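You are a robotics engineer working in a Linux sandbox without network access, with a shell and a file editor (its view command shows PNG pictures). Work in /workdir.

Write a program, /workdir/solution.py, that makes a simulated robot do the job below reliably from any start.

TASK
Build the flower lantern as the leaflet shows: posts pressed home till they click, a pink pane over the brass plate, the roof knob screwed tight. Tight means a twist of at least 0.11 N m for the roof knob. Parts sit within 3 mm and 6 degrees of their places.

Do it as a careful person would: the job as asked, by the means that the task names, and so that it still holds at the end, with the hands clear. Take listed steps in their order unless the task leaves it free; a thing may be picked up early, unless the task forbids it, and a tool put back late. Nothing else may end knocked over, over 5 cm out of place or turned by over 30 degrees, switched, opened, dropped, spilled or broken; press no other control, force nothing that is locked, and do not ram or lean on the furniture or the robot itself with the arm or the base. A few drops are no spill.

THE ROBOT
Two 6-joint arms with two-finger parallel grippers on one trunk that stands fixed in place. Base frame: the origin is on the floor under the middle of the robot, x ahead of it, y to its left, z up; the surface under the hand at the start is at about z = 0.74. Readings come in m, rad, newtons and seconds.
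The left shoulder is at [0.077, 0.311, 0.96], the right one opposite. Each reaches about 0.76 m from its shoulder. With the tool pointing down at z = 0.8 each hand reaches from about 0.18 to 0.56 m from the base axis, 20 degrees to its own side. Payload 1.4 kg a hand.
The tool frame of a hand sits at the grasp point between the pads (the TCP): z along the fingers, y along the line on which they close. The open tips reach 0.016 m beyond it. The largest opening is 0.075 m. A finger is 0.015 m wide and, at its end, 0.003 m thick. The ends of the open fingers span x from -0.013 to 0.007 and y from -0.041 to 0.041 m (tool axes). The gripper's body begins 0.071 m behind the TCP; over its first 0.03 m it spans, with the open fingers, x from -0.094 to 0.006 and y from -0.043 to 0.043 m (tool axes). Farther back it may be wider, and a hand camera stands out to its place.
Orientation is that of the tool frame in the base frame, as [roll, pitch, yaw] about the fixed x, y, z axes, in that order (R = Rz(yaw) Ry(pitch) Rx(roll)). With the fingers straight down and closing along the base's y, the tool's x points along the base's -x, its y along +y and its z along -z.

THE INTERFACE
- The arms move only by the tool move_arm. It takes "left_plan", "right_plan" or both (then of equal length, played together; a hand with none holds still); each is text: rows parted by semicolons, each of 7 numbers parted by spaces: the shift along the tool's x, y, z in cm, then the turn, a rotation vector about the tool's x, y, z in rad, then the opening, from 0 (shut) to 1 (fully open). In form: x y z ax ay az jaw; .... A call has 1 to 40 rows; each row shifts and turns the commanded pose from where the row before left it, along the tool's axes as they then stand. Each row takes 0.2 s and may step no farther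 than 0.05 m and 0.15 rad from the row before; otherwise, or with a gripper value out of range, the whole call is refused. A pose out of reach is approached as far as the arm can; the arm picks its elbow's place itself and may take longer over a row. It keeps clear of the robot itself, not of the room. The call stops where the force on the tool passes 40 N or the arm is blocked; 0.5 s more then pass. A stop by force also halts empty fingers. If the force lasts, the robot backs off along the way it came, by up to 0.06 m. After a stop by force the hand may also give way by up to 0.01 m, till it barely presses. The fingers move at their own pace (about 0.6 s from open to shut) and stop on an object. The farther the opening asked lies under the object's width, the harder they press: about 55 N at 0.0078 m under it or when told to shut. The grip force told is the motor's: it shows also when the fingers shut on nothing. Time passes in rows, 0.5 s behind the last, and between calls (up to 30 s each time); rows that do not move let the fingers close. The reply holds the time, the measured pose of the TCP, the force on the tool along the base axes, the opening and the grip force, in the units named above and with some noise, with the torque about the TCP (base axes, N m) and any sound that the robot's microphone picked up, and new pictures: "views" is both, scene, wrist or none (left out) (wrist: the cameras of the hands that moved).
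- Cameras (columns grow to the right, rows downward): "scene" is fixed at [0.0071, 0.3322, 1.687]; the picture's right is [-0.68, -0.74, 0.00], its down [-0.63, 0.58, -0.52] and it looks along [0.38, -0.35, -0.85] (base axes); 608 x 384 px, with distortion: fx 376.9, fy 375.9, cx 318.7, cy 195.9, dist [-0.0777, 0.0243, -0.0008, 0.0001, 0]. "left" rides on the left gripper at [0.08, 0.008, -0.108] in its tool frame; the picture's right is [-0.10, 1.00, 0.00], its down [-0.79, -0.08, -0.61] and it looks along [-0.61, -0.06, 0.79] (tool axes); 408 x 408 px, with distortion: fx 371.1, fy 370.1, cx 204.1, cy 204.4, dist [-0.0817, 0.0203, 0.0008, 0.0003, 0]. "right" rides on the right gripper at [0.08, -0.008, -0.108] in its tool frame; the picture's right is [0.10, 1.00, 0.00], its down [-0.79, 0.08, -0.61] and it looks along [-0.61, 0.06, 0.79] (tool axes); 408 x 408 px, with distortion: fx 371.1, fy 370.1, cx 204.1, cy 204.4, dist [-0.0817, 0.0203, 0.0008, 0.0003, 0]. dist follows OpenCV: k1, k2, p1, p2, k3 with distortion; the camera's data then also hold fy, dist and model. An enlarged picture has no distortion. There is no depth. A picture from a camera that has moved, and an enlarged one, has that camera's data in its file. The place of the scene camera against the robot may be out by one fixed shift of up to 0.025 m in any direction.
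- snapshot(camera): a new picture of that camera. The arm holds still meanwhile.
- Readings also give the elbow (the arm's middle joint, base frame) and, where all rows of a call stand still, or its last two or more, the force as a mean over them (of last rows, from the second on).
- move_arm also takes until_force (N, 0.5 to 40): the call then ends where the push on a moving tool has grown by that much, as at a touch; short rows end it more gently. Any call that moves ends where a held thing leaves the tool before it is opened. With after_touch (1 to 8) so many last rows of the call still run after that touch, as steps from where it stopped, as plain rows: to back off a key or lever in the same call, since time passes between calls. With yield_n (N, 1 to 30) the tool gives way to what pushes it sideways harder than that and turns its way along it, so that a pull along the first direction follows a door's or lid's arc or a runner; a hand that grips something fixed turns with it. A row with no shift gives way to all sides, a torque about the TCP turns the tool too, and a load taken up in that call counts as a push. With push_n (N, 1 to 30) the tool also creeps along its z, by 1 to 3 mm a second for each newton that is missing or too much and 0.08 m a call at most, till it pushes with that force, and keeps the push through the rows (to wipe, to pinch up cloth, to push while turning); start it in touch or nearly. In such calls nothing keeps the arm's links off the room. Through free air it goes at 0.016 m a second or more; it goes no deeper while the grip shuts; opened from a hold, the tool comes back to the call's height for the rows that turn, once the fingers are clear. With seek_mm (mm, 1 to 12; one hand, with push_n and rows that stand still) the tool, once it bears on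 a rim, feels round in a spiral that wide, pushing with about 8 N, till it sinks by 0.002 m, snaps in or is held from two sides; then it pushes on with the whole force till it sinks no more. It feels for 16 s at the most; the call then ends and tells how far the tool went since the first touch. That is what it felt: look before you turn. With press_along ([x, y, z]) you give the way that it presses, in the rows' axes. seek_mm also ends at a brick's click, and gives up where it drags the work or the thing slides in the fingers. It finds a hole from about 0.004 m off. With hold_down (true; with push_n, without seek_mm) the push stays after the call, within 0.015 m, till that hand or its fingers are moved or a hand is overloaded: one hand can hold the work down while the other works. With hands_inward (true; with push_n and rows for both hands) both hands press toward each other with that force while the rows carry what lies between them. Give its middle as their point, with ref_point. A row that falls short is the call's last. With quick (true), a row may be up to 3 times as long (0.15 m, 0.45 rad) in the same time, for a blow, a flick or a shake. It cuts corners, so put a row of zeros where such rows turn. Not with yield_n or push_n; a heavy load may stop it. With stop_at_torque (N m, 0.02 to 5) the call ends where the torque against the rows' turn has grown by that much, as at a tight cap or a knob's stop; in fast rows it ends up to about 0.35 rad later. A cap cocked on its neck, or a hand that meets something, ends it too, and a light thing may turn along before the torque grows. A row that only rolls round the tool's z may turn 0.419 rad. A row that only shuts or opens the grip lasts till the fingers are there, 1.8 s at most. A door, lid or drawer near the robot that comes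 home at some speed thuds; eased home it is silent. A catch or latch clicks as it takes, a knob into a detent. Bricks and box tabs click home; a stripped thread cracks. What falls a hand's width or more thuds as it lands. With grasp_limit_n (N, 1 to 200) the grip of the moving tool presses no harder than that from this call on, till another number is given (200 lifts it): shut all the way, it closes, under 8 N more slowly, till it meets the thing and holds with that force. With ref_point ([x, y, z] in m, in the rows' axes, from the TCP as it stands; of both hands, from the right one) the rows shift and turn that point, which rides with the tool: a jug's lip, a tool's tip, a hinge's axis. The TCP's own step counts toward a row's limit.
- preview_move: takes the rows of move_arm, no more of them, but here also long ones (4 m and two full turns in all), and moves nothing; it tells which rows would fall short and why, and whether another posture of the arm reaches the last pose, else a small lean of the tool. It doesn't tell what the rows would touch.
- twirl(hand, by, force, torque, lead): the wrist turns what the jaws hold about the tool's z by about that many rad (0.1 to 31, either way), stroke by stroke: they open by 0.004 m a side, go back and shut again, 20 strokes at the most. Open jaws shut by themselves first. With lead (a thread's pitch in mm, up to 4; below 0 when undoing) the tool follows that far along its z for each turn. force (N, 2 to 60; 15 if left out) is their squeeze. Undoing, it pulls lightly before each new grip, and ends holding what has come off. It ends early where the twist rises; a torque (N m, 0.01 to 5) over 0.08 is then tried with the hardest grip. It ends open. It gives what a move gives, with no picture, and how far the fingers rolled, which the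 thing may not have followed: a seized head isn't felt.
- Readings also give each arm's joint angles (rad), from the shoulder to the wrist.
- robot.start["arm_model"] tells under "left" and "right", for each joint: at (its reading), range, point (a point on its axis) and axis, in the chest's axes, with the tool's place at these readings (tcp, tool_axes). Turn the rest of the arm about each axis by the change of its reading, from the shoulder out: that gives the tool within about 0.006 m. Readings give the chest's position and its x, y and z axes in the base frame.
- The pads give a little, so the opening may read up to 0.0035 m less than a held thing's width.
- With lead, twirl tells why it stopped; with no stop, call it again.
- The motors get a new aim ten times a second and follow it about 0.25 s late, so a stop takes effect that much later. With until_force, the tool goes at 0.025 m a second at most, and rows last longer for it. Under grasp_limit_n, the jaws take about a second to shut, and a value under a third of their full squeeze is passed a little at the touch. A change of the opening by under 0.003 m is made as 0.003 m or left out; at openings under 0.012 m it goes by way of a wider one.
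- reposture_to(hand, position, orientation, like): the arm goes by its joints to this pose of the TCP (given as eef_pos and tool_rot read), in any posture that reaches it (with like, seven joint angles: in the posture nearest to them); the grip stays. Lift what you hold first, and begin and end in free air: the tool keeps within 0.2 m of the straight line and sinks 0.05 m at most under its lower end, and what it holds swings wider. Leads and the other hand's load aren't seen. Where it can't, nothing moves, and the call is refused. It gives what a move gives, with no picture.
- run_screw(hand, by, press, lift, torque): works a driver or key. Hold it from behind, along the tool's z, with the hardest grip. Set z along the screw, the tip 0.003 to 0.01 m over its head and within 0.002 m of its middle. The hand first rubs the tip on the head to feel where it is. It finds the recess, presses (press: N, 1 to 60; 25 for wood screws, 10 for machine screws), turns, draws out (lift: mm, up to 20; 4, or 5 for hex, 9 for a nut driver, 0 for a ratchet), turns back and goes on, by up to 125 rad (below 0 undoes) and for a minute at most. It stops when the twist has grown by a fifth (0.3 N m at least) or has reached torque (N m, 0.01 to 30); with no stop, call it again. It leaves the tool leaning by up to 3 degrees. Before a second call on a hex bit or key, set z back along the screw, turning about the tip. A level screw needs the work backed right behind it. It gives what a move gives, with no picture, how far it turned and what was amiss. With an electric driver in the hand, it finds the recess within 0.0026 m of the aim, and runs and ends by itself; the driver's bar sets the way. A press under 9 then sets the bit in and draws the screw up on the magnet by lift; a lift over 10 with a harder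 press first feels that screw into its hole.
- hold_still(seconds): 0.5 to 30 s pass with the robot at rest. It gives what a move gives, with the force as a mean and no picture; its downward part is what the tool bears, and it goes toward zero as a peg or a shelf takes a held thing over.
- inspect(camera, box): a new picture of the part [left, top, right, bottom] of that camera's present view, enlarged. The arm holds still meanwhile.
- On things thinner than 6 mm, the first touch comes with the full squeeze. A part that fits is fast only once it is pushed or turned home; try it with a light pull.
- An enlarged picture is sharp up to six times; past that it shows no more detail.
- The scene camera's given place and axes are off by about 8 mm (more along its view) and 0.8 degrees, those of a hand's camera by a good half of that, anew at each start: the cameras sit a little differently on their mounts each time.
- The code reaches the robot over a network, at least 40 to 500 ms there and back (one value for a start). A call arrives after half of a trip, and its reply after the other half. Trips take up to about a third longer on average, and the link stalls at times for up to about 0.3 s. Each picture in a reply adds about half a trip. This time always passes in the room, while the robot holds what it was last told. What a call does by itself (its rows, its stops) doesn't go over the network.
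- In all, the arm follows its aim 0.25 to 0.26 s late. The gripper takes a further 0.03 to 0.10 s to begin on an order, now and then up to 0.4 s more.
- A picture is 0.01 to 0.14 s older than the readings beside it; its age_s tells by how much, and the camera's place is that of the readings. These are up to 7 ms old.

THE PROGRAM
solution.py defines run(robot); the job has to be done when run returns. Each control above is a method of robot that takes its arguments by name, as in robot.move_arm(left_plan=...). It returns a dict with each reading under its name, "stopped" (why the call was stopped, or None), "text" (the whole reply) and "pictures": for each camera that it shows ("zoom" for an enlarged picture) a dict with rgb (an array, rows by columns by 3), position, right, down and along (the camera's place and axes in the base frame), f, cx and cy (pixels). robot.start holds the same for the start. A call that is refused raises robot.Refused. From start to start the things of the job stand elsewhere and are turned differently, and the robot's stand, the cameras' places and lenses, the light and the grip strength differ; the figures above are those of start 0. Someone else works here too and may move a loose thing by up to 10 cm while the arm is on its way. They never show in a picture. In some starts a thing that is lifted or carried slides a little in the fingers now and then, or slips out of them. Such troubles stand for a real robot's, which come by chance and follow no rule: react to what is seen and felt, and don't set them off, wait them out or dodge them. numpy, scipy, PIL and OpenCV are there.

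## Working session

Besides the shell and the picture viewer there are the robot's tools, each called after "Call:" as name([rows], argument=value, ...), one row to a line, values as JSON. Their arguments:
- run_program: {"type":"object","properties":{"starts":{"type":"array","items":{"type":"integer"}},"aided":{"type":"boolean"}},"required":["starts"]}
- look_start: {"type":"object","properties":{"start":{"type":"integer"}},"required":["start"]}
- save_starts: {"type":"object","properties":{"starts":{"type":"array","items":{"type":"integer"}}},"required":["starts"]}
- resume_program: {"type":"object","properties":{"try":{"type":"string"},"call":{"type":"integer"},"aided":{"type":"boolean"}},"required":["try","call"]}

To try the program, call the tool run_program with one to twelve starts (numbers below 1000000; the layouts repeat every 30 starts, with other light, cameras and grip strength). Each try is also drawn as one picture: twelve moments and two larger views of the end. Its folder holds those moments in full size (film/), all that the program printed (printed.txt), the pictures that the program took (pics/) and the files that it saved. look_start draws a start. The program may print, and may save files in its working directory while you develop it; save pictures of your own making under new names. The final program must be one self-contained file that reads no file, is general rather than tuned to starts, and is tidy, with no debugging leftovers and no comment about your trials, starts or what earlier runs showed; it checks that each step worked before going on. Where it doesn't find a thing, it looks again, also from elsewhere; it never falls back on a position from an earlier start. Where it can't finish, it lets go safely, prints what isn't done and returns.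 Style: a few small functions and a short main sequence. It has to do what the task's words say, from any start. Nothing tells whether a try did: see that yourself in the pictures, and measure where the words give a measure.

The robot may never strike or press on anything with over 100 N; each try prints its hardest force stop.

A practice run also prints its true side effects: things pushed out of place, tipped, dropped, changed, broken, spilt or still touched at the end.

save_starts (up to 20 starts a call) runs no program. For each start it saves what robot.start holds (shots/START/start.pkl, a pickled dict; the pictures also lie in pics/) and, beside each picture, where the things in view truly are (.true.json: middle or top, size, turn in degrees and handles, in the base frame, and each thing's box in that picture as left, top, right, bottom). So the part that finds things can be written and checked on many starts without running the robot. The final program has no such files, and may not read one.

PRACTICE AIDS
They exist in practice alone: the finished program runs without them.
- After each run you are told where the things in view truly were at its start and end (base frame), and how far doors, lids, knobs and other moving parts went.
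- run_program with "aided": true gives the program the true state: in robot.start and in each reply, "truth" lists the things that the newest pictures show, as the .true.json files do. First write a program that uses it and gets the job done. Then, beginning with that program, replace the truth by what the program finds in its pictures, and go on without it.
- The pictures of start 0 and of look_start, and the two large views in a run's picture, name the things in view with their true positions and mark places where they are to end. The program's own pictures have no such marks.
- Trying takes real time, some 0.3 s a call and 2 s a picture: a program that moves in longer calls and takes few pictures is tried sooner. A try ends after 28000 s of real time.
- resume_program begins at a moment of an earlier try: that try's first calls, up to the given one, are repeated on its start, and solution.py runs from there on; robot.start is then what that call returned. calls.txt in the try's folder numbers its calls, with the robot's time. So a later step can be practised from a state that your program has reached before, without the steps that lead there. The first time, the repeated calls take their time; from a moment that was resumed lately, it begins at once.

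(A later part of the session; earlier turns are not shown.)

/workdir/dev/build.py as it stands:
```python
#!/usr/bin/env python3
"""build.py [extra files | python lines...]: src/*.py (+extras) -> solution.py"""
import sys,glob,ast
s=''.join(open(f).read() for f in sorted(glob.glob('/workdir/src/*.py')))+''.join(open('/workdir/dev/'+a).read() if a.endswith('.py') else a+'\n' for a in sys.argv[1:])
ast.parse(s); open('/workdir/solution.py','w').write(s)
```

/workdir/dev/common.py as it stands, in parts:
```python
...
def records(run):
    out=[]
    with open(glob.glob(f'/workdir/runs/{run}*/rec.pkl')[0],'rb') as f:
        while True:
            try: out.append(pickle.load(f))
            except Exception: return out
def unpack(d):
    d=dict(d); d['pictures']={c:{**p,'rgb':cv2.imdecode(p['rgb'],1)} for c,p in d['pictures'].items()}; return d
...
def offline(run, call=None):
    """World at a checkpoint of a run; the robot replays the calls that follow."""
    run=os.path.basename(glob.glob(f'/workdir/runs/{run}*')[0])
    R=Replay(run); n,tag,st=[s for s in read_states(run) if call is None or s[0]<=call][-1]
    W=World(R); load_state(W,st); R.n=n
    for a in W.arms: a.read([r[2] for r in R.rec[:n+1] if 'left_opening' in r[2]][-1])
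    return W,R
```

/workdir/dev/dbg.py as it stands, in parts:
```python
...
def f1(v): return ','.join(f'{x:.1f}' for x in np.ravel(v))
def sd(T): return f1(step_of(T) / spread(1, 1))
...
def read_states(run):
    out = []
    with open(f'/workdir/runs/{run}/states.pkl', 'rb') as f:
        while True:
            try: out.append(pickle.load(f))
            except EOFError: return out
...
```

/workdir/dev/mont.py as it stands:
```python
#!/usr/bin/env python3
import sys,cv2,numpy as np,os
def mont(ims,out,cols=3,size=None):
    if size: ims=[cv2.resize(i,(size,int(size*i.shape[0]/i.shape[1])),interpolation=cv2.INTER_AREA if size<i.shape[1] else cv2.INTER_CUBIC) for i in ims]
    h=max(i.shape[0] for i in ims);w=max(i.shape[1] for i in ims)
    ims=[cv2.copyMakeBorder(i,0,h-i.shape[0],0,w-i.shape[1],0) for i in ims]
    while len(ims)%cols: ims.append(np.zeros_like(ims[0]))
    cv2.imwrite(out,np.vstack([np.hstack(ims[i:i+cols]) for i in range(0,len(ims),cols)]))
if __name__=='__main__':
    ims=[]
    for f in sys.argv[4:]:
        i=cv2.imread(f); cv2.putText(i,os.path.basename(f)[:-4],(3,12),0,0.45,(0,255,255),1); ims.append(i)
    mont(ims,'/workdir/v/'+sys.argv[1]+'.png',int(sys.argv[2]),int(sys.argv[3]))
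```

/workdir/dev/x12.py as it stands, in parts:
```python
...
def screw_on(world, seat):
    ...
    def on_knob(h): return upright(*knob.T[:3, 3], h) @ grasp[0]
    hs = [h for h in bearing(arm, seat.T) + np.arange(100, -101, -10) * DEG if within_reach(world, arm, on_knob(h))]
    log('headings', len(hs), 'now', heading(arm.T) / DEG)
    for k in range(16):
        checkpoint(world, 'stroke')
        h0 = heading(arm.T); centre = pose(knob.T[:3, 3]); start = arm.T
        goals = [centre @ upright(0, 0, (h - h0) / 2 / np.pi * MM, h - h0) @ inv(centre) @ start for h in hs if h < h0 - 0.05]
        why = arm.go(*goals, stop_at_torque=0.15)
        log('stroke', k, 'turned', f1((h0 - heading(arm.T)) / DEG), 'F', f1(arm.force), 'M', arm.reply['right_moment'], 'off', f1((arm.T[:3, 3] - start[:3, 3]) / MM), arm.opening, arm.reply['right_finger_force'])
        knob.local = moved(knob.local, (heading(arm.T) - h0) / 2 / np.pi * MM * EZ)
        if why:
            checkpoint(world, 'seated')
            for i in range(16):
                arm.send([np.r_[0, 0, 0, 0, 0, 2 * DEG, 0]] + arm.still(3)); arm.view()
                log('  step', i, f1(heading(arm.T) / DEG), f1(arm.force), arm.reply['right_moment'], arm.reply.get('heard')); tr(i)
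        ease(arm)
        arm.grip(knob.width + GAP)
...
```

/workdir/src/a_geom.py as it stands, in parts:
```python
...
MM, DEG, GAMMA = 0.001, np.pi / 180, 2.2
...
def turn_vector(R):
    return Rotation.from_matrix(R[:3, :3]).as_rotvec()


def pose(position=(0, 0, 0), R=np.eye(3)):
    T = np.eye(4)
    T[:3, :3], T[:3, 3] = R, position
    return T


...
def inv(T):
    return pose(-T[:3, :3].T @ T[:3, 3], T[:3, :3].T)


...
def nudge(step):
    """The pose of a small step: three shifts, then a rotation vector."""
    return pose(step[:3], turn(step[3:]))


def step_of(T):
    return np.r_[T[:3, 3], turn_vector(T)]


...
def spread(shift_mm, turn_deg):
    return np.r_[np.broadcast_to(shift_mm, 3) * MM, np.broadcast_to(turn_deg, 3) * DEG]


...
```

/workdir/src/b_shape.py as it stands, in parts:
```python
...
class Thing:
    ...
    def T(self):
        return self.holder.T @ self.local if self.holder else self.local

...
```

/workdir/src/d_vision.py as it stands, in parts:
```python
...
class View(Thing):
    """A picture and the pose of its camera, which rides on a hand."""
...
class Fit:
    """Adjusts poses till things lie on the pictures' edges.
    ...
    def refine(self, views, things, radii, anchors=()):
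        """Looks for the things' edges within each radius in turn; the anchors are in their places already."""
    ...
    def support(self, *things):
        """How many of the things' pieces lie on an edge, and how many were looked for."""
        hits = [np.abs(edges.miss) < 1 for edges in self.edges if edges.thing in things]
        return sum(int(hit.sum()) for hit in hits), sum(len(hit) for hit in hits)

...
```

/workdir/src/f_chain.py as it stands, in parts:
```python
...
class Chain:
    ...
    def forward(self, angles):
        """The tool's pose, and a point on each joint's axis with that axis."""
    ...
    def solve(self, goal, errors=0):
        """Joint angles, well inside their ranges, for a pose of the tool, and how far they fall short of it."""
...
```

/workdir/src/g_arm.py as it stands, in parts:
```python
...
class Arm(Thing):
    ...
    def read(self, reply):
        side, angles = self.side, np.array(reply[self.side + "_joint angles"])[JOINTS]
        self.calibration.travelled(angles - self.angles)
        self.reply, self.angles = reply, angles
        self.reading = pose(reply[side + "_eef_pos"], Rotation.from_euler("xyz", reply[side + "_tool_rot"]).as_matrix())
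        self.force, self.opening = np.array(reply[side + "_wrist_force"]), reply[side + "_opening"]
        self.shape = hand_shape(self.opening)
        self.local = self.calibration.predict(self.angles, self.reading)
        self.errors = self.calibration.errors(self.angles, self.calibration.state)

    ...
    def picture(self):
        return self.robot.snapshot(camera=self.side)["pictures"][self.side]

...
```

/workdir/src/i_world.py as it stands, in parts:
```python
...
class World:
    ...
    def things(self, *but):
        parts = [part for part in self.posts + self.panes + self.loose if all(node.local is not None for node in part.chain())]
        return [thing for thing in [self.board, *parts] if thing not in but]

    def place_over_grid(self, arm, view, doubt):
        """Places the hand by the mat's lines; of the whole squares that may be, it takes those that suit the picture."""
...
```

```bash
cd /workdir/dev; cat > moves.py <<'EOF'
"""moves.py RUN...: loose things that changed place while no hand was holding them"""
from common import *
def tr(r):
    c=r.get('truth'); return [] if not c else c['things'] if isinstance(c,dict) else c
for run in sys.argv[1:]:
    rec=records(run); last={}; touched={}; out=[]
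    for n,(name,kw,r) in enumerate(rec):
        if 'left_opening' in r: hands=[(np.array(r[s+'_eef_pos']),r[s+'_finger_force']) for s in('left','right')]
        for k,(c,m) in last.items():
            if any(np.linalg.norm(h-c)<.075 and f>5 for h,f in hands): touched[k]=True
        if name not in('snapshot','start'): continue
        for t in tr(r):
            k=t['name'].split()[-1]; c=np.array(t['centre'])
            if k in('post','pane','board'): continue
            if k in last and not touched.get(k) and np.linalg.norm(c-last[k][0])>.006: out.append(f"{k} c{last[k][1]}-{n} by {f1((c-last[k][0])/MM)} tilt {t['tilt']}")
            last[k]=(c,n); touched[k]=any(np.linalg.norm(h-c)<.075 and f>5 for h,f in hands)
    print(run[-3:],'; '.join(out[:7]).replace('.0',''))
EOF
python3 moves.py $(ls ../runs | grep '^03[56]')
```

```text
t61 
t66 
100 cup c547-550 by 1,-31,0 tilt 0; candle c547-550 by 1,-30,0 tilt 0; base c547-550 by 2,-31,0 tilt 0; candle c577-586 by 0,5,4 tilt 4; cup c586-598 by 1,9,-4 tilt 0; candle c586-598 by 1,7,-4 tilt 0; base c586-598 by 2,9,-4 tilt 0
109 cup c402-405 by 3,-26,0 tilt 0; candle c402-405 by 2,-24,0 tilt 0; base c402-405 by 2,-26,0 tilt 0
t60 cup c37-39 by 72,32,0 tilt 0
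t62 
t63 
t65 cup c531-534 by 1,-48,0 tilt 0; candle c531-534 by 0,-48,0 tilt 0; base c531-534 by 1,-49,0 tilt 0; cup c563-583 by 7,35,0 tilt 0; base c563-583 by 7,36,0 tilt 0; cup c585-596 by 14,26,0 tilt 0; candle c585-596 by 14,26,0 tilt 0
t72 
t73 
t74 
t82 candle c60-63 by 58,-6,0 tilt 0; cup c617-623 by -4,-5,0 tilt 0; candle c617-623 by -5,-5,0 tilt 0; frame c617-623 by -7,-12,8 tilt 6; roof c617-623 by 17,-50,11 tilt 6; frame c684-687 by 3,7,-8 tilt 0; roof c684-687 by 133,16,-145 tilt 136
t87 
t88 
```

```bash
cd /workdir/dev; ./lg 036_start73 '== post c 2' 9 175; echo; ./lg 036_start82 '##### frame' 75 165 | sed 's/ watch / w /; s/ board / b /' | grep -v look_round | cut -c1-150 | grep -v ' w [lr] '
```

```text
== post c 210 t 365.2
  chose left  tilt 10.0 -1.6,0,73.0 headings 0,-90.1
  n0212 pick l board 30/95 ADRIFT 0,0,0,0,0,0
  settled post .43 4.2,4.5,0,1.9,.2,.2
  FIND post c 213 Lost('the post is not where it was')
    c215 move_arm {} stopped in row 5 (left hand): the force on the tool passed its limit at 40 N (the readings are from after the stop); the commanded pose is now the measure
  n0216 look_round l board 54/249 ADRIFT 0,0,0,0,0,0
  n0218 look_round l board 206/207  -.5,-.7,.1,.2,-.1,-.1
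  n0220 look_round l board 196/201  -.2,-.5,.1,.1,0,-.1

##### frame and roof c 548 cpu 164 real 1576
== frame c 548 t 760.4
  chose left  tilt 20.0 -3.1,46.4,19.4 headings 1.5,.4
  n0550 pick l b 60/69  .6,-.4,0,.2,.1,0
  settled frame .81 -.2,.2,.3,-.3,-.2,0
  n0554 pick l b 32/36  .8,.2,0,0,.1,-.1 | frame 96/123 .6,.6,.1,-.4,.1,.1
  picked True .028 -.3,.1,-.9,-.5,-.1,.1
  aligned 0,.1,10.2,.1,0,.2 -3.3,4.7,-2.3
  pushed 5 .9,-.3,0,0,-.1,.2 5.0,-7.7,5.2
  entered .1,0,0,-.1,0,.4 5.0,-7.7,5.2
  sunk .1,0,0,-.1,0,.4 5.0,-7.7,5.2
  n0582 release l b 179/185  -.6,1.2,.7,-.2,.1,-.1 | base 10/12 .1,-.6,0,0,0,-.3
  settled frame .86 -.3,.2,-.1,.1,0,.1
  FINAL frame -.2,.2,0,0,0,.7
== roof c 583 t 799.8
  chose right  tilt 10.0 -1.6,0,61.0 headings 8.3,.4
  n0585 pick r b 167/178  -.1,.1,-.1,.1,0,.1
  settled roof .84 .2,-.2,-.3,.2,-.1,.1
  n0590 pick r b 99/102  -.1,.2,0,0,0,.1 | roof 109/157 .3,.5,0,-.2,.1,0
  picked True .0268 -.4,-.2,.3,-.3,-.2,.1
  aligned -.1,-.4,9.1,-.3,0,-.2 1.2,-.1,.4
  pushed 5 .3,-.2,1.4,-.3,0,-.2 .5,-.7,0
  entered .4,-.2,1.4,-.2,-.1,-.1 .5,-.7,0
  pushed 5 .3,-.3,0,-.1,-.1,-.1 3.8,1.6,4.8
  sunk .3,-.3,0,-.1,-.1,-.1 3.8,1.6,4.8
  n0608 release r b 230/239  0,-.3,.1,.1,0,.1 | frame 0/0 0,0,0,0,0,0 | base 0/0 0,0,0,0,0,0
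  settled roof .82 -.1,-.1,-.1,.2,.1,-.1
  FINAL roof .4,0,0,0,0,-.2
##### knob c 609 cpu 170 real 1658
  chose right REST tilt 30.0 -1.2,-4.3,27.4 headings 60.1,15.0
  n0610 pick r b 192/212  -.4,.1,.1,0,.1,-.1
  settled knob .75 -.1,-.6,28.2,0,-179.5,-.7
  n0613 pick r b 186/211  -.3,.2,-.1,0,0,0 | knob 22/40 .6,-.2,-.1,-.2,.1,0
  picked True .0264 -.6,.2,-.7,-.1,-.6,-.1
  pushed 5 .8,.8,-.8,.3,-.1,0 -2.8,-4.1,8.2
  sunk .8,.8,-.8,.3,-.1,0 -2.8,-4.1,8.2
  n0622 release r b 308/319  0,-1.1,.9,.2,.1,0 | base 0/0 0,0,0,0,0,0
  settled knob .60 -.2,0,.2,-.3,.1,0
  chose right  tilt 0 0,0,28.0 headings 44.9,120.3
  n0624 pick r b 150/163  .3,.2,.4,.1,.1,-.1
  settled knob .63 -1.3,0,28.2,0,179.1,.1
  n0629 pick r b 107/120  .1,.5,.1,0,0,-.1 | knob 8/26 -1.0,2.9,.2,-.4,-.1,0
  picked True .0264 1.9,-.1,-.6,-.1,-.4,-.2
  SHIFTED .2,-.8,.8,-.1,0,0
  aligned 0,.2,10.7,.1,0,0 -2.9,-1.6,-2.1
  pushed 5 -32.8,-210.7,189.9,-.1,.1,0 .4,.3,.8
  entered .5,.3,1.0,.1,.1,0 .4,.3,.8
  rolled -191.3 False [.03, .02, .01] 2.1,1.1,-.1
    c642 move_arm {} heard: thud
    c643 move_arm {} heard: thud, thud
  n0644 regrip r b 127/146  .3,0,0,0,-.1,.1 | roof 34/155 -.2,0,0,0,0,0 | base 2/18 -.9,0,0,0,0,0 | knob 5/39 0,0,.1,0,0,0
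  FIND knob c 645 Lost('the knob is not on its stud')
```

```bash
cd /workdir/dev; ./lg 036_start73 '== post c 143' 40 175 | grep -v ' watch ' | tail -22 | head -16; cat calls.py | head -20; cd ../runs/036_start73; ls n02[01]*; python3 /workdir/dev/mont.py a 3 408 n0212a.jpg n0216a.jpg n0145a.jpg
```

```text
  settled post .85 2.6,-.3,.3,-.1,0,-.4
  FINAL post 2.6,-.2,0,0,0,-.5
  chose right  tilt 15.0 0,-2.3,59.3 headings -.3,.1
  n0198 pick r board 286/297  .4,0,-.8,-.1,0,0
  settled post .92 -2.2,1.6,.1,.1,.1,.6
  n0203 pick r board 173/175  .6,.6,-.3,-.1,.1,-.1 | post 38/39 -.1,1.0,0,0,.2,.9
  picked True .0192 2.1,-.5,-.4,.6,.4,.7
    c206 move_arm {'push_n': 8} heard: snap
  pushed 8 .3,2.4,-2.2,.2,.4,1.0 2.7,2.5,12.3
  n0209 release r board 259/269  .3,-.8,-.1,0,.1,.1 | base 72/86 -.2,-.3,0,0,0,-.2
  settled post .90 .3,-2.4,1.3,-.2,-.3,-.7
== post c 210 t 365.2
  chose left  tilt 10.0 -1.6,0,73.0 headings 0,-90.1
  n0212 pick l board 30/95 ADRIFT 0,0,0,0,0,0
  settled post .43 4.2,4.5,0,1.9,.2,.2
  FIND post c 213 Lost('the post is not where it was')
from common import *
rec=records(sys.argv[1]); a,b=int(sys.argv[2]),int(sys.argv[3])
for i,(n,kw,d) in enumerate(rec):
    if a<=i<=b and n not in('snapshot','inspect'):
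        side=[s for s in('left','right') if s+'_plan' in kw or kw.get('hand')==s][0]; plan=kw.get(side+'_plan','')
        rows=np.array([[float(x) for x in r.split()] for r in plan.split(';')]) if plan else np.zeros((1,7))
        print(i,n[:4],side[0],len(rows),rows[:,:3].sum(0)*10,round(rows[-1,6],2),{k:v for k,v in kw.items() if 'plan' not in k and k!='press_along'} or '','->',np.array(d[side+'_eef_pos'])*1e3,np.array(d[side+'_wrist_force']),d[side+'_opening'],d['stopped'] or '', d['text'] if len(sys.argv)>4 else '')
n0203a.jpg
n0209a.jpg
n0212a.jpg
n0216a.jpg
n0218a.jpg
```

View /workdir/v/a.png

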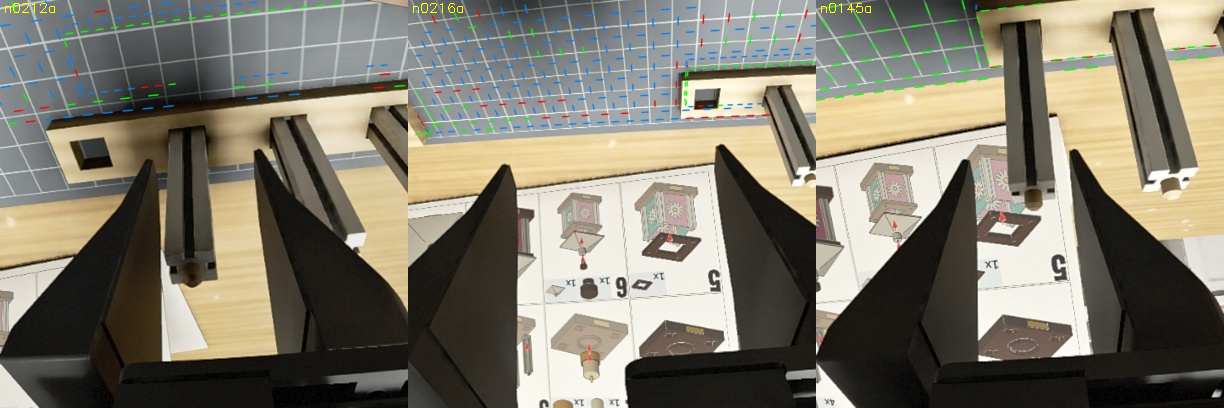

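```bash
cd /workdir/dev; ./lg 036_start73 '== post c 143' 60 150 | grep ' l board\|aligned\|pushed\|sunk' | head -24 | sed 's/ watch / w /; s/ board / b /'; python3 - <<'EOF'
from common import *
rec=records('036_start73')
for i in (144,196,197,211,214,215,217):
    n,kw,d=rec[i]
    if 'left_opening' in d: print(i,n,list(kw),np.array(d['left_joint angles'])/DEG,d['left_eef_pos'],np.array(d['left_tool_rot'])/DEG,d['left_wrist_force'])
for n,tag,st in read_states('036_start73'):
    if n in(145,194,195,196,212,216,218,220): print(n,tag,st['arms'][0]['state'][:15]/DEG,st['arms'][0]['state'][15:]/np.r_[spread(1,1),spread(1,1)])
EOF
```

```text
  n0145 pick l b 61/67  .7,.3,-.7,0,0,.1
  n0150 pick l b 58/59  .9,-1.3,-.4,.2,0,.2 | post 33/44 .5,-.4,.3,.4,1.1,.2
  n0154 w l b 200/204  3.6,.7,-.8,-.2,.7,0 | base 26/29 .3,0,0,0,0,.1 | post 46/53 0,0,0,0,0,0
  n0163 w l b 213/213  1.7,0,.8,0,.2,-.1 | base 50/54 0,0,0,0,0,0 | post 70/80 .1,.1,0,0,-.1,0
  n0174 w l b 203/206  .4,-.9,1.2,.1,.1,.1 | base 46/51 0,-.1,0,0,0,.1 | post 74/80 .1,0,0,0,0,0
  n0184 w l b 207/210  1.1,.2,.7,0,.2,0 | base 50/53 0,0,0,0,0,0 | post 72/80 0,0,0,0,0,0
  n0187 w l b 214/216  0,.2,-.1,0,0,-.1 | base 50/55 .1,.1,0,0,0,-.1 | post 70/80 0,.1,0,0,0,0
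  aligned .1,.4,13.1,.1,0,0 4.5,-5.3,-.5
  pushed 5 -.3,.5,.5,.1,.1,.1 7.3,-8.2,3.5
  n0190 w l b 178/178  0,-.1,-.3,.1,0,0 | base 25/31 -.1,-.1,0,0,0,.1 | post 40/46 0,0,0,0,0,0
  pushed 5 -.6,-.1,-.8,.1,0,-.1 -3.2,4.1,5.2
  sunk -.6,-.1,-.8,.1,0,-.1 -3.2,4.1,5.2
  n0195 release l b 198/208  -.6,-1.2,1.2,0,.1,.1 | base 35/45 -.1,.4,0,0,0,0
  pushed 8 .3,2.4,-2.2,.2,.4,1.0 2.7,2.5,12.3
  n0212 pick l b 30/95 ADRIFT 0,0,0,0,0,0
  n0216 look_round l b 54/249 ADRIFT 0,0,0,0,0,0
  n0218 look_round l b 206/207  -.5,-.7,.1,.2,-.1,-.1
  n0220 look_round l b 196/201  -.2,-.5,.1,.1,0,-.1
  n0222 look_round l b 344/347  0,-.4,-.1,.1,0,0
  n0224 look_round l b 348/354  -.5,.5,-.4,0,-.1,-.1
  n0226 look_round l b 398/414  -.3,.3,.1,-.1,-.1,.1
  n0228 look_round l b 325/330  -.1,1.0,.5,-.2,.2,-.1
  n0246 look_round l b 231/238  1.4,.9,.6,-.1,.3,-.1
  n0248 look_round l b 202/208  -1.0,-.6,.1,.1,-.2,-.1
144 move_arm ['right_plan'] [-26.99  -3.72   0.   105.6   71.62  90.99 -29.91] [0.2665, 0.433, 0.9892] [175.78   5.21 176.99] [-0.6, -0.6, -0.1]
197 move_arm ['left_plan'] [-26.87  -2.12   0.   104.51  70.99  89.73 -30.42] [0.2755, 0.4336, 0.9867] [176.87   5.79 176.3 ] [-4.6, -3.6, -2.5]
211 move_arm ['right_plan'] [-26.87  -2.01   0.   104.28  71.1   89.73 -30.42] [0.2759, 0.4338, 0.9873] [176.93   5.9  176.3 ] [-0.5, -0.2, 0.7]
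214 move_arm ['left_plan'] [22.17 61.08  0.   30.83 72.08 93.51 19.19] [0.5436, 0.098, 0.8965] [-177.9    16.21  177.79] [-9.2, 4.4, -2.2]
215 move_arm ['left_plan'] [22.29 58.61  0.   28.19 69.39 93.39 19.31] [0.5631, 0.0884, 0.9342] [-174.92   23.49  178.82] [6.1, -1.7, 0.8]
145 look [-0.89  0.48 -0.36  6.03 -0.33  2.52 -0.    0.    0.    0.   -0.   -0.    0.03  0.1   0.74] [-1.07  0.11 -1.11 -0.01 -0.29 -0.05 -4.07 96.89 -4.48  0.18 -0.33 -0.86]
195 look [-0.92  0.3  -0.14  5.58 -0.1   2.72 -0.    0.   -0.    0.    0.02 -0.01  0.18  0.69  0.99] [-0.37 -1.01 -2.67  0.2  -0.06  0.03 -3.38 97.29 -3.72  0.24 -0.48 -1.05]
196 press [-0.91  0.33 -0.18  5.55 -0.09  2.73  0.15  0.06  0.01 -0.04  0.09 -0.01  0.19  0.76  0.94] [-0.53 -0.96 -2.53  0.21 -0.04  0.03 -3.63 97.44 -3.39  0.25 -0.49 -1.05]
212 look [-0.91  0.33 -0.18  5.55 -0.09  2.73  0.    0.    0.   -0.    0.   -0.    0.19  0.76  0.94] [-0.53 -0.96 -2.53  0.21 -0.04  0.03 -3.63 97.44 -3.39  0.25 -0.49 -1.05]
216 look [-0.91  0.33 -0.18  5.55 -0.09  2.73  0.    0.    0.   -0.    0.   -0.    0.19  0.76  0.94] [-0.53 -0.96 -2.53  0.21 -0.04  0.03 -3.63 97.44 -3.39  0.25 -0.49 -1.05]
218 look [-0.91  0.33 -0.18  5.55 -0.09  2.73  0.    0.    0.   -0.    0.   -0.    0.19  0.76  0.94] [-0.53 -0.96 -2.53  0.21 -0.04  0.03 -3.63 97.44 -3.39  0.25 -0.49 -1.05]
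220 look [-0.91  0.31 -0.16  5.52 -0.12  2.75  0.    0.   -0.   -0.   -0.01  0.    0.21  0.78  1.08] [-0.59 -0.94 -2.62  0.19 -0.04  0.03 -3.46 97.32 -3.33  0.23 -0.52 -1.06]
```

```bash
cd /workdir/dev; python3 calls.py 036_start73 210 218 | cut -c1-190; grep -n '^21[0-6]\b\| 21[0-6] ' ../runs/036_start73/calls.txt | cut -c1-220 | head -8; python3 - <<'EOF'
from common import *
rec=records('036_start73')
for i in (212,216,218):
    n,kw,d=rec[i]; print(i,n,np.array(d['left_joint angles'])/DEG,d['left_eef_pos'],d['time_s'],d['stopped'],d['text'][:150])
    p=rec[i+1][2]['pictures']['left']; print(p['position'],p.get('age_s'),rec[i+1][2].get('time_s'))
EOF
```

```text
211 move r 12 [ 118.42 -259.23 -119.43] 0.48  -> [ 260.9 -421.7  987.6] [-2.8  1.7 -1.2] 0.0362  
212 move l 16 [-260.29 -320.17  133.84] 0.48  -> [542.5  98.7 898.5] [-9.2  3.3 -1.2] 0.0362  
214 move l 1 [0. 0. 0.] 0.48  -> [543.6  98.  896.5] [-9.2  4.4 -2.2] 0.0362  
215 move l 5 [  1.82  -1.45 -39.69] 0.48  -> [563.1  88.4 934.2] [ 6.1 -1.7  0.8] 0.0362 stopped in row 5 (left hand): the force on the tool passed its limit at 40 N (the readings are from a
216 move l 8 [ 110.31 -113.03  -69.46] 1.0  -> [448.  -32.8 976. ] [-3.7  2.8 -3. ] 0.075  
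218 move l 9 [ 24.31 226.23  -8.21] 1.0  -> [410.9 214.7 969.1] [ 8.3 -1.5  1.8] 0.075  
210:210 365.6 s snapshot
211:211 369.6 s move_arm
212:212 373.9 s move_arm
213:213 374.2 s snapshot
214:214 375.7 s move_arm
215:215 377.7 s move_arm
216:216 380.3 s move_arm
212 move_arm [22.17 60.91  0.   30.71 72.59 93.51 19.19] [0.5425, 0.0987, 0.8985] 373.9 None time_s: 373.9
left_eef_pos: [0.5425, 0.0987, 0.8985]
left_tool_rot: [-3.106, 0.281, 3.103]
left_wrist_force: [-9.2, 3.3, -1.2]
left_moment: [-0.03, -0
[0.44 0.12 0.98] 0.016 None
216 move_arm [39.42 51.51  0.   31.11 77.52 95.28 36.33] [0.448, -0.0328, 0.976] 380.3 None time_s: 380.3
left_eef_pos: [0.448, -0.0328, 0.976]
left_tool_rot: [-3.002, 0.332, 3.128]
left_wrist_force: [-3.7, 2.8, -3.0]
left_moment: [-0.63, -0.
[ 0.34 -0.01  1.05] 0.041 None
218 move_arm [13.69 30.88  0.   67.78 81.88 93.11 11.17] [0.4109, 0.2147, 0.9691] 383.8 None time_s: 383.8
left_eef_pos: [0.4109, 0.2147, 0.9691]
left_tool_rot: [3.088, 0.0, 3.098]
left_wrist_force: [8.3, -1.5, 1.8]
left_moment: [-0.02, 0.0, 0
[0.33 0.22 1.08] 0.017 None
```

```bash
cd /workdir/dev; cat > bumps.py <<'EOF'
"""bumps.py RUN...: moves that did not end where they were sent"""
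from common import *
def P(d,s): return pose(d[s+'_eef_pos'],Rotation.from_euler('xyz',d[s+'_tool_rot']).as_matrix())
for run in sys.argv[1:]:
    rec=records(run); last=rec[0][2]; out=[]
    for n,(name,kw,d) in enumerate(rec):
        if name=='move_arm' and 'left_opening' in d:
            s='left' if 'left_plan' in kw else 'right'; T=P(last,s)
            for r in kw[s+'_plan'].split(';'): T=T@nudge(np.array([float(x) for x in r.split()])[:6]*[.01,.01,.01,1,1,1])
            e=step_of(inv(T)@P(d,s)); mom=np.linalg.norm(d[s+'_moment'])
            if len(kw)==1 and (np.linalg.norm(e[:3])>.007 or np.linalg.norm(e[3:])>2.5*DEG or mom>.9 or d['stopped']): out.append(f"c{n}{s[0]} {np.linalg.norm(e[:3])/MM:.0f}mm {np.linalg.norm(e[3:])/DEG:.0f}d F{np.linalg.norm(d[s+'_wrist_force']):.0f} M{mom:.1f}"+' STOP'*bool(d['stopped'])+' REACH'*('out of reach' in d['text']))
        if 'left_opening' in d: last=d
    print(run[-3:],len(out),'; '.join(out[:8]))
EOF
python3 bumps.py $(ls ../runs | grep '^03[56]')
cat > x14.py <<'EOF'
def run(robot):
    from PIL import Image
    for i, box in enumerate(BOXES):
        r = robot.inspect(camera='scene', box=box) if box else robot.snapshot(camera='scene')
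        Image.fromarray(np.asarray(list(r['pictures'].values())[0]['rgb'], np.uint8)).save(f's{i}.png')
EOF
./build.py x14.py "BOXES=[None,[130,60,430,330]]"
```

```text
t61 0 
t66 1 c107r 21mm 0d F4 M0.1 STOP
100 26 c96r 7mm 1d F6 M0.0; c576r 7mm 2d F5 M0.1; c656r 20mm 5d F13 M0.3; c658r 16mm 4d F23 M0.6; c659r 12mm 3d F24 M0.4; c660r 35mm 7d F1 M0.0; c729r 11mm 3d F18 M0.3; c731r 8mm 2d F28 M0.4
109 9 c61l 2mm 1d F8 M1.0; c63l 2mm 1d F13 M1.4; c64l 2mm 1d F16 M2.0; c65l 2mm 1d F18 M2.1; c66l 2mm 0d F20 M2.4; c67l 5mm 1d F20 M2.3; c69l 13mm 3d F7 M0.1; c70l 9mm 1d F9 M0.1
t60 2 c133r 7mm 1d F7 M0.1; c554r 7mm 2d F4 M0.1
t62 1 c24r 7mm 1d F11 M0.1
t63 0 
t65 18 c562r 12mm 3d F10 M0.4; c564r 9mm 3d F19 M0.8; c565r 8mm 2d F26 M1.0; c566r 8mm 2d F32 M1.0; c567r 7mm 2d F35 M1.1; c568r 17mm 5d F13 M0.4 STOP; c569r 11mm 3d F18 M0.6; c570r 10mm 3d F26 M1.0
t72 1 c47r 58mm 11d F2 M0.0 STOP
t73 10 c9l 9mm 2d F8 M0.3; c11l 15mm 2d F3 M0.0; c83r 7mm 1d F10 M0.1; c131r 8mm 0d F8 M0.0; c215l 34mm 8d F6 M0.1 STOP; c216l 27mm 6d F6 M0.9; c218l 32mm 7d F9 M0.0; c246l 7mm 2d F13 M0.3
t74 2 c86l 11mm 3d F3 M0.1; c134r 8mm 1d F7 M0.1
t82 0 
t87 0 
t88 66 c39l 86mm 18d F3 M0.1 REACH; c41l 85mm 15d F4 M0.1 REACH; c42l 59mm 10d F4 M0.0 REACH; c43l 59mm 10d F4 M0.0 REACH; c44l 59mm 10d F3 M0.1 REACH; c45l 59mm 10d F2 M0.0 REACH; c46l 59mm 10d F3 M0.0 REACH; c47l 59mm 10d F3 M0.1 REACH
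```

Call:
resume_program(try="036_start73", call=214)

```text
start 73: the program ran to its end; ended at 377 s after 2 calls; force stops 0; side effects: none; picture: runs/037_start73/film.png
truly, at the start (base frame, m): candle cup middle [0.279, -0.124, 0.754], turned 175.0 degrees; battery candle middle [0.468, -0.203, 0.778], turned -105.0 degrees; flower pane middle [0.536, -0.252, 0.797], turned 0.0 degrees; flower pane middle [0.536, -0.312, 0.797], turned 0.0 degrees; flower pane middle [0.536, -0.432, 0.797], turned 0.0 degrees; flower pane middle [0.536, -0.372, 0.797], turned 0.0 degrees; top frame middle [0.425, 0.224, 0.753], turned -13.0 degrees; lantern roof middle [0.396, -0.497, 0.781], turned -23.0 degrees; lantern post middle [0.553, 0.23, 0.807], turned -90.0 degrees; lantern post middle [0.553, 0.17, 0.807], turned -90.0 degrees; lantern post middle [0.553, 0.11, 0.807], turned -90.0 degrees; lantern post middle [0.553, 0.05, 0.807], turned -90.0 degrees; roof knob middle [0.302, -0.036, 0.762], turned 49.0 degrees; lantern base middle [0.493, -0.1, 0.763], turned -90.0 degrees; work board middle [0.448, -0.1, 0.753], turned -90.0 degrees
truly, at the end (base frame, m): candle cup middle [0.37, -0.119, 0.782], turned 145.0 degrees; battery candle middle [0.37, -0.119, 0.806], turned -31.0 degrees; flower pane middle [0.536, -0.252, 0.797], turned 0.0 degrees; flower pane middle [0.536, -0.312, 0.797], turned 0.0 degrees; flower pane middle [0.536, -0.432, 0.797], turned 0.0 degrees; flower pane middle [0.536, -0.372, 0.797], turned 0.0 degrees; top frame middle [0.425, 0.224, 0.753], turned -13.0 degrees; lantern roof middle [0.396, -0.498, 0.781], turned -23.0 degrees; lantern post middle [0.553, 0.23, 0.807], turned -90.0 degrees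; lantern post middle [0.553, 0.17, 0.807], turned -90.0 degrees; lantern post middle [0.553, 0.11, 0.807], turned -90.0 degrees; lantern post middle [0.414, -0.164, 0.821], turned 180.0 degrees; roof knob middle [0.368, -0.319, 0.762], turned 4.0 degrees; work board middle [0.448, -0.1, 0.753], turned -90.0 degrees; lantern base middle [0.369, -0.119, 0.763], turned -90.0 degrees; lantern leaflet middle [0.774, -0.126, 0.873], turned -83.0 degrees
```

```bash
cd /workdir/runs/037_start73; python3 /workdir/dev/mont.py a 2 640 s0.png s1.png; cd /workdir/dev; python3 calls.py 036_start73 6 12 | cut -c1-150; python3 - <<'EOF'
from common import *
rec=records('036_start73')
for i in (9,11,145,212,215,216,218):
    d=rec[i][2]; print(i,np.array(d['left_joint angles'])/DEG,d['left_elbow'],d['left_moment'],d['right_elbow'])
EOF
```

```text
6 move r 12 [-32.39 322.12   8.48] 1.0  -> [283.4 -99.6 981. ] [-4.5 -3.7 -1.3] 0.075  
8 move r 12 [  33.85 -320.39   -7.44] 1.0  -> [ 244.9 -416.2  989.2] [-3.   1.4 -1.9] 0.075  
9 move l 14 [ -69.53 -373.59    4.41] 1.0  -> [286.3  35.1 979.8] [-4.4  5.7 -3.2] 0.075  
11 move l 14 [ 80.49 377.37 -10.55] 1.0  -> [ 244.   423.8 1003.2] [2.6 1.3 1.7] 0.075  
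12 move l 17 [-184.85 -431.62   61.57] 1.0  -> [425.3 -11.4 965.8] [-7.2  6.1 -2.9] 0.075  
9 [44.4  27.62  0.   70.87 83.71 87.49 32.09] [0.162, 0.2, 1.194] [-0.21, -0.21, 0.0] [0.067, -0.3032, 1.2241]
11 [-27.27  -2.12   0.   101.59  81.07  91.9  -27.1 ] [0.0689, 0.305, 1.2239] [-0.01, 0.01, 0.02] [0.067, -0.3032, 1.2241]
145 [ 33.    39.42   0.    75.69  33.52 105.02  26.59] [0.2169, 0.1981, 1.1639] [-0.06, -0.02, -0.06] [0.0688, -0.3049, 1.2241]
212 [22.17 60.91  0.   30.71 72.59 93.51 19.19] [0.292, 0.205, 1.088] [-0.03, -0.02, -0.04] [0.0701, -0.305, 1.224]
215 [22.29 58.61  0.   28.19 69.39 93.39 19.31] [0.287, 0.207, 1.098] [0.01, -0.05, 0.01] [0.0701, -0.305, 1.224]
216 [39.42 51.51  0.   31.11 77.52 95.28 36.33] [0.2349, 0.1562, 1.1239] [-0.63, -0.68, -0.06] [0.0701, -0.305, 1.224]
218 [13.69 30.88  0.   67.78 81.88 93.11 11.17] [0.211, 0.263, 1.1871] [-0.02, 0.0, 0.04] [0.0701, -0.305, 1.224]
```

View /workdir/v/a.png

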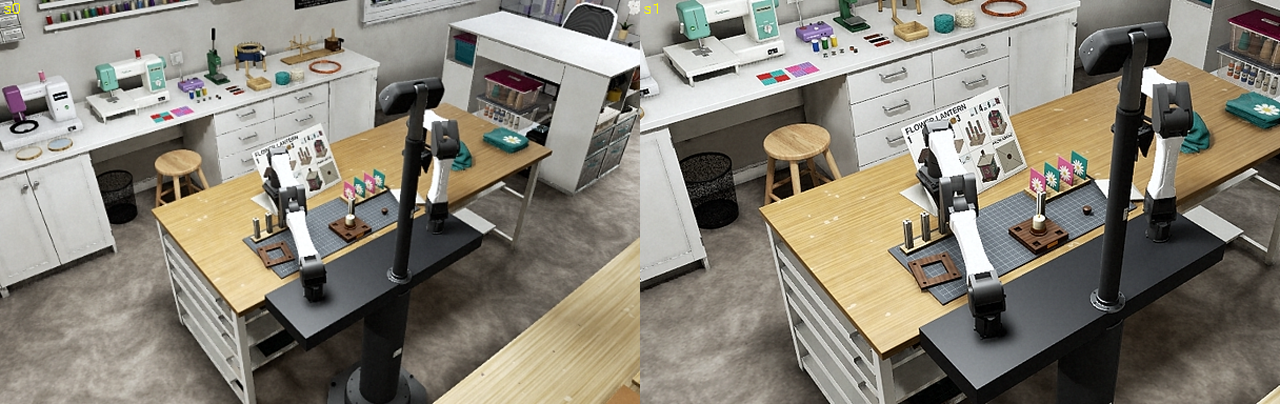

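```bash
cd /workdir/dev; cat > t33.py <<'EOF'
from common import *
for call in (145,212,216,218):
    W,R=offline('036_start73',call); arm=W.arms[0]; pic=unpack(R.rec[R.n+1][2])['pictures']['left']
    v=View(pic,arm.mount,arm); T0=arm.local; ok=W.place_over_grid(arm,v,np.diag(spread(20,4)**2))
    fit=Fit({arm:spread(10,3)},W.things()).refine([v],W.things(),(6,3,2))
    q,_=arm.joints.solve(inv(arm.calibration.robot_on_board)@arm.local); q0,_=arm.joints.solve(inv(arm.calibration.robot_on_board)@T0)
    T,pts,ax=arm.joints.forward(arm.angles+arm.errors); J=np.c_[np.cross(ax,T[:3,3]-pts),ax].T
    Rb=inv(arm.calibration.robot_on_board); a,b=Rb@T0,Rb@arm.local
    d=np.r_[b[:3,3]-a[:3,3],turn_vector(b[:3,:3]@a[:3,:3].T)]
    print(call,ok,fit.support(W.board),sd(inv(T0)@arm.local),'joints',np.linalg.solve(J,d)/DEG,arm.angles/DEG, 'tcp',b[:3,3])
print(arm.joints.range/DEG)
EOF
python3 t33.py
```

```text
145 False (61, 67) 0.5,0.7,-1.2,0.2,0.2,0.2 joints [-0.08 -0.26  0.22  0.11 -0.25 -0.21] [ 33.    39.42  75.69  33.52 105.02  26.59] tcp [0.5  0.05 0.88]
212 True (143, 149) 33.5,11.4,26.5,-2.2,6.6,0.4 joints [-0.08 -5.27 17.7  -5.49 -0.4  -0.04] [22.17 60.91 30.71 72.59 93.51 19.19] tcp [0.49 0.12 0.86]
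216 False (37, 251) -7.3,-1.6,-2.3,-0.5,1.3,-1.2 joints [ -0.62   8.39 -16.86   9.72  -0.6    0.69] [39.42 51.51 31.11 77.52 95.28 36.33] tcp [ 0.44 -0.02  0.97]
218 True (207, 208) -0.2,-0.7,0.5,0.2,-0.2,-0.1 joints [ 0.03 -0.19  0.36 -0.4  -0.13  0.12] [13.69 30.88 67.78 81.88 93.11 11.17] tcp [0.39 0.22 0.97]
[[-148.  173.]
 [ -88.  118.]
 [   2.  175.]
 [ -88.   88.]
 [   2.  178.]
 [-118.  118.]]
```

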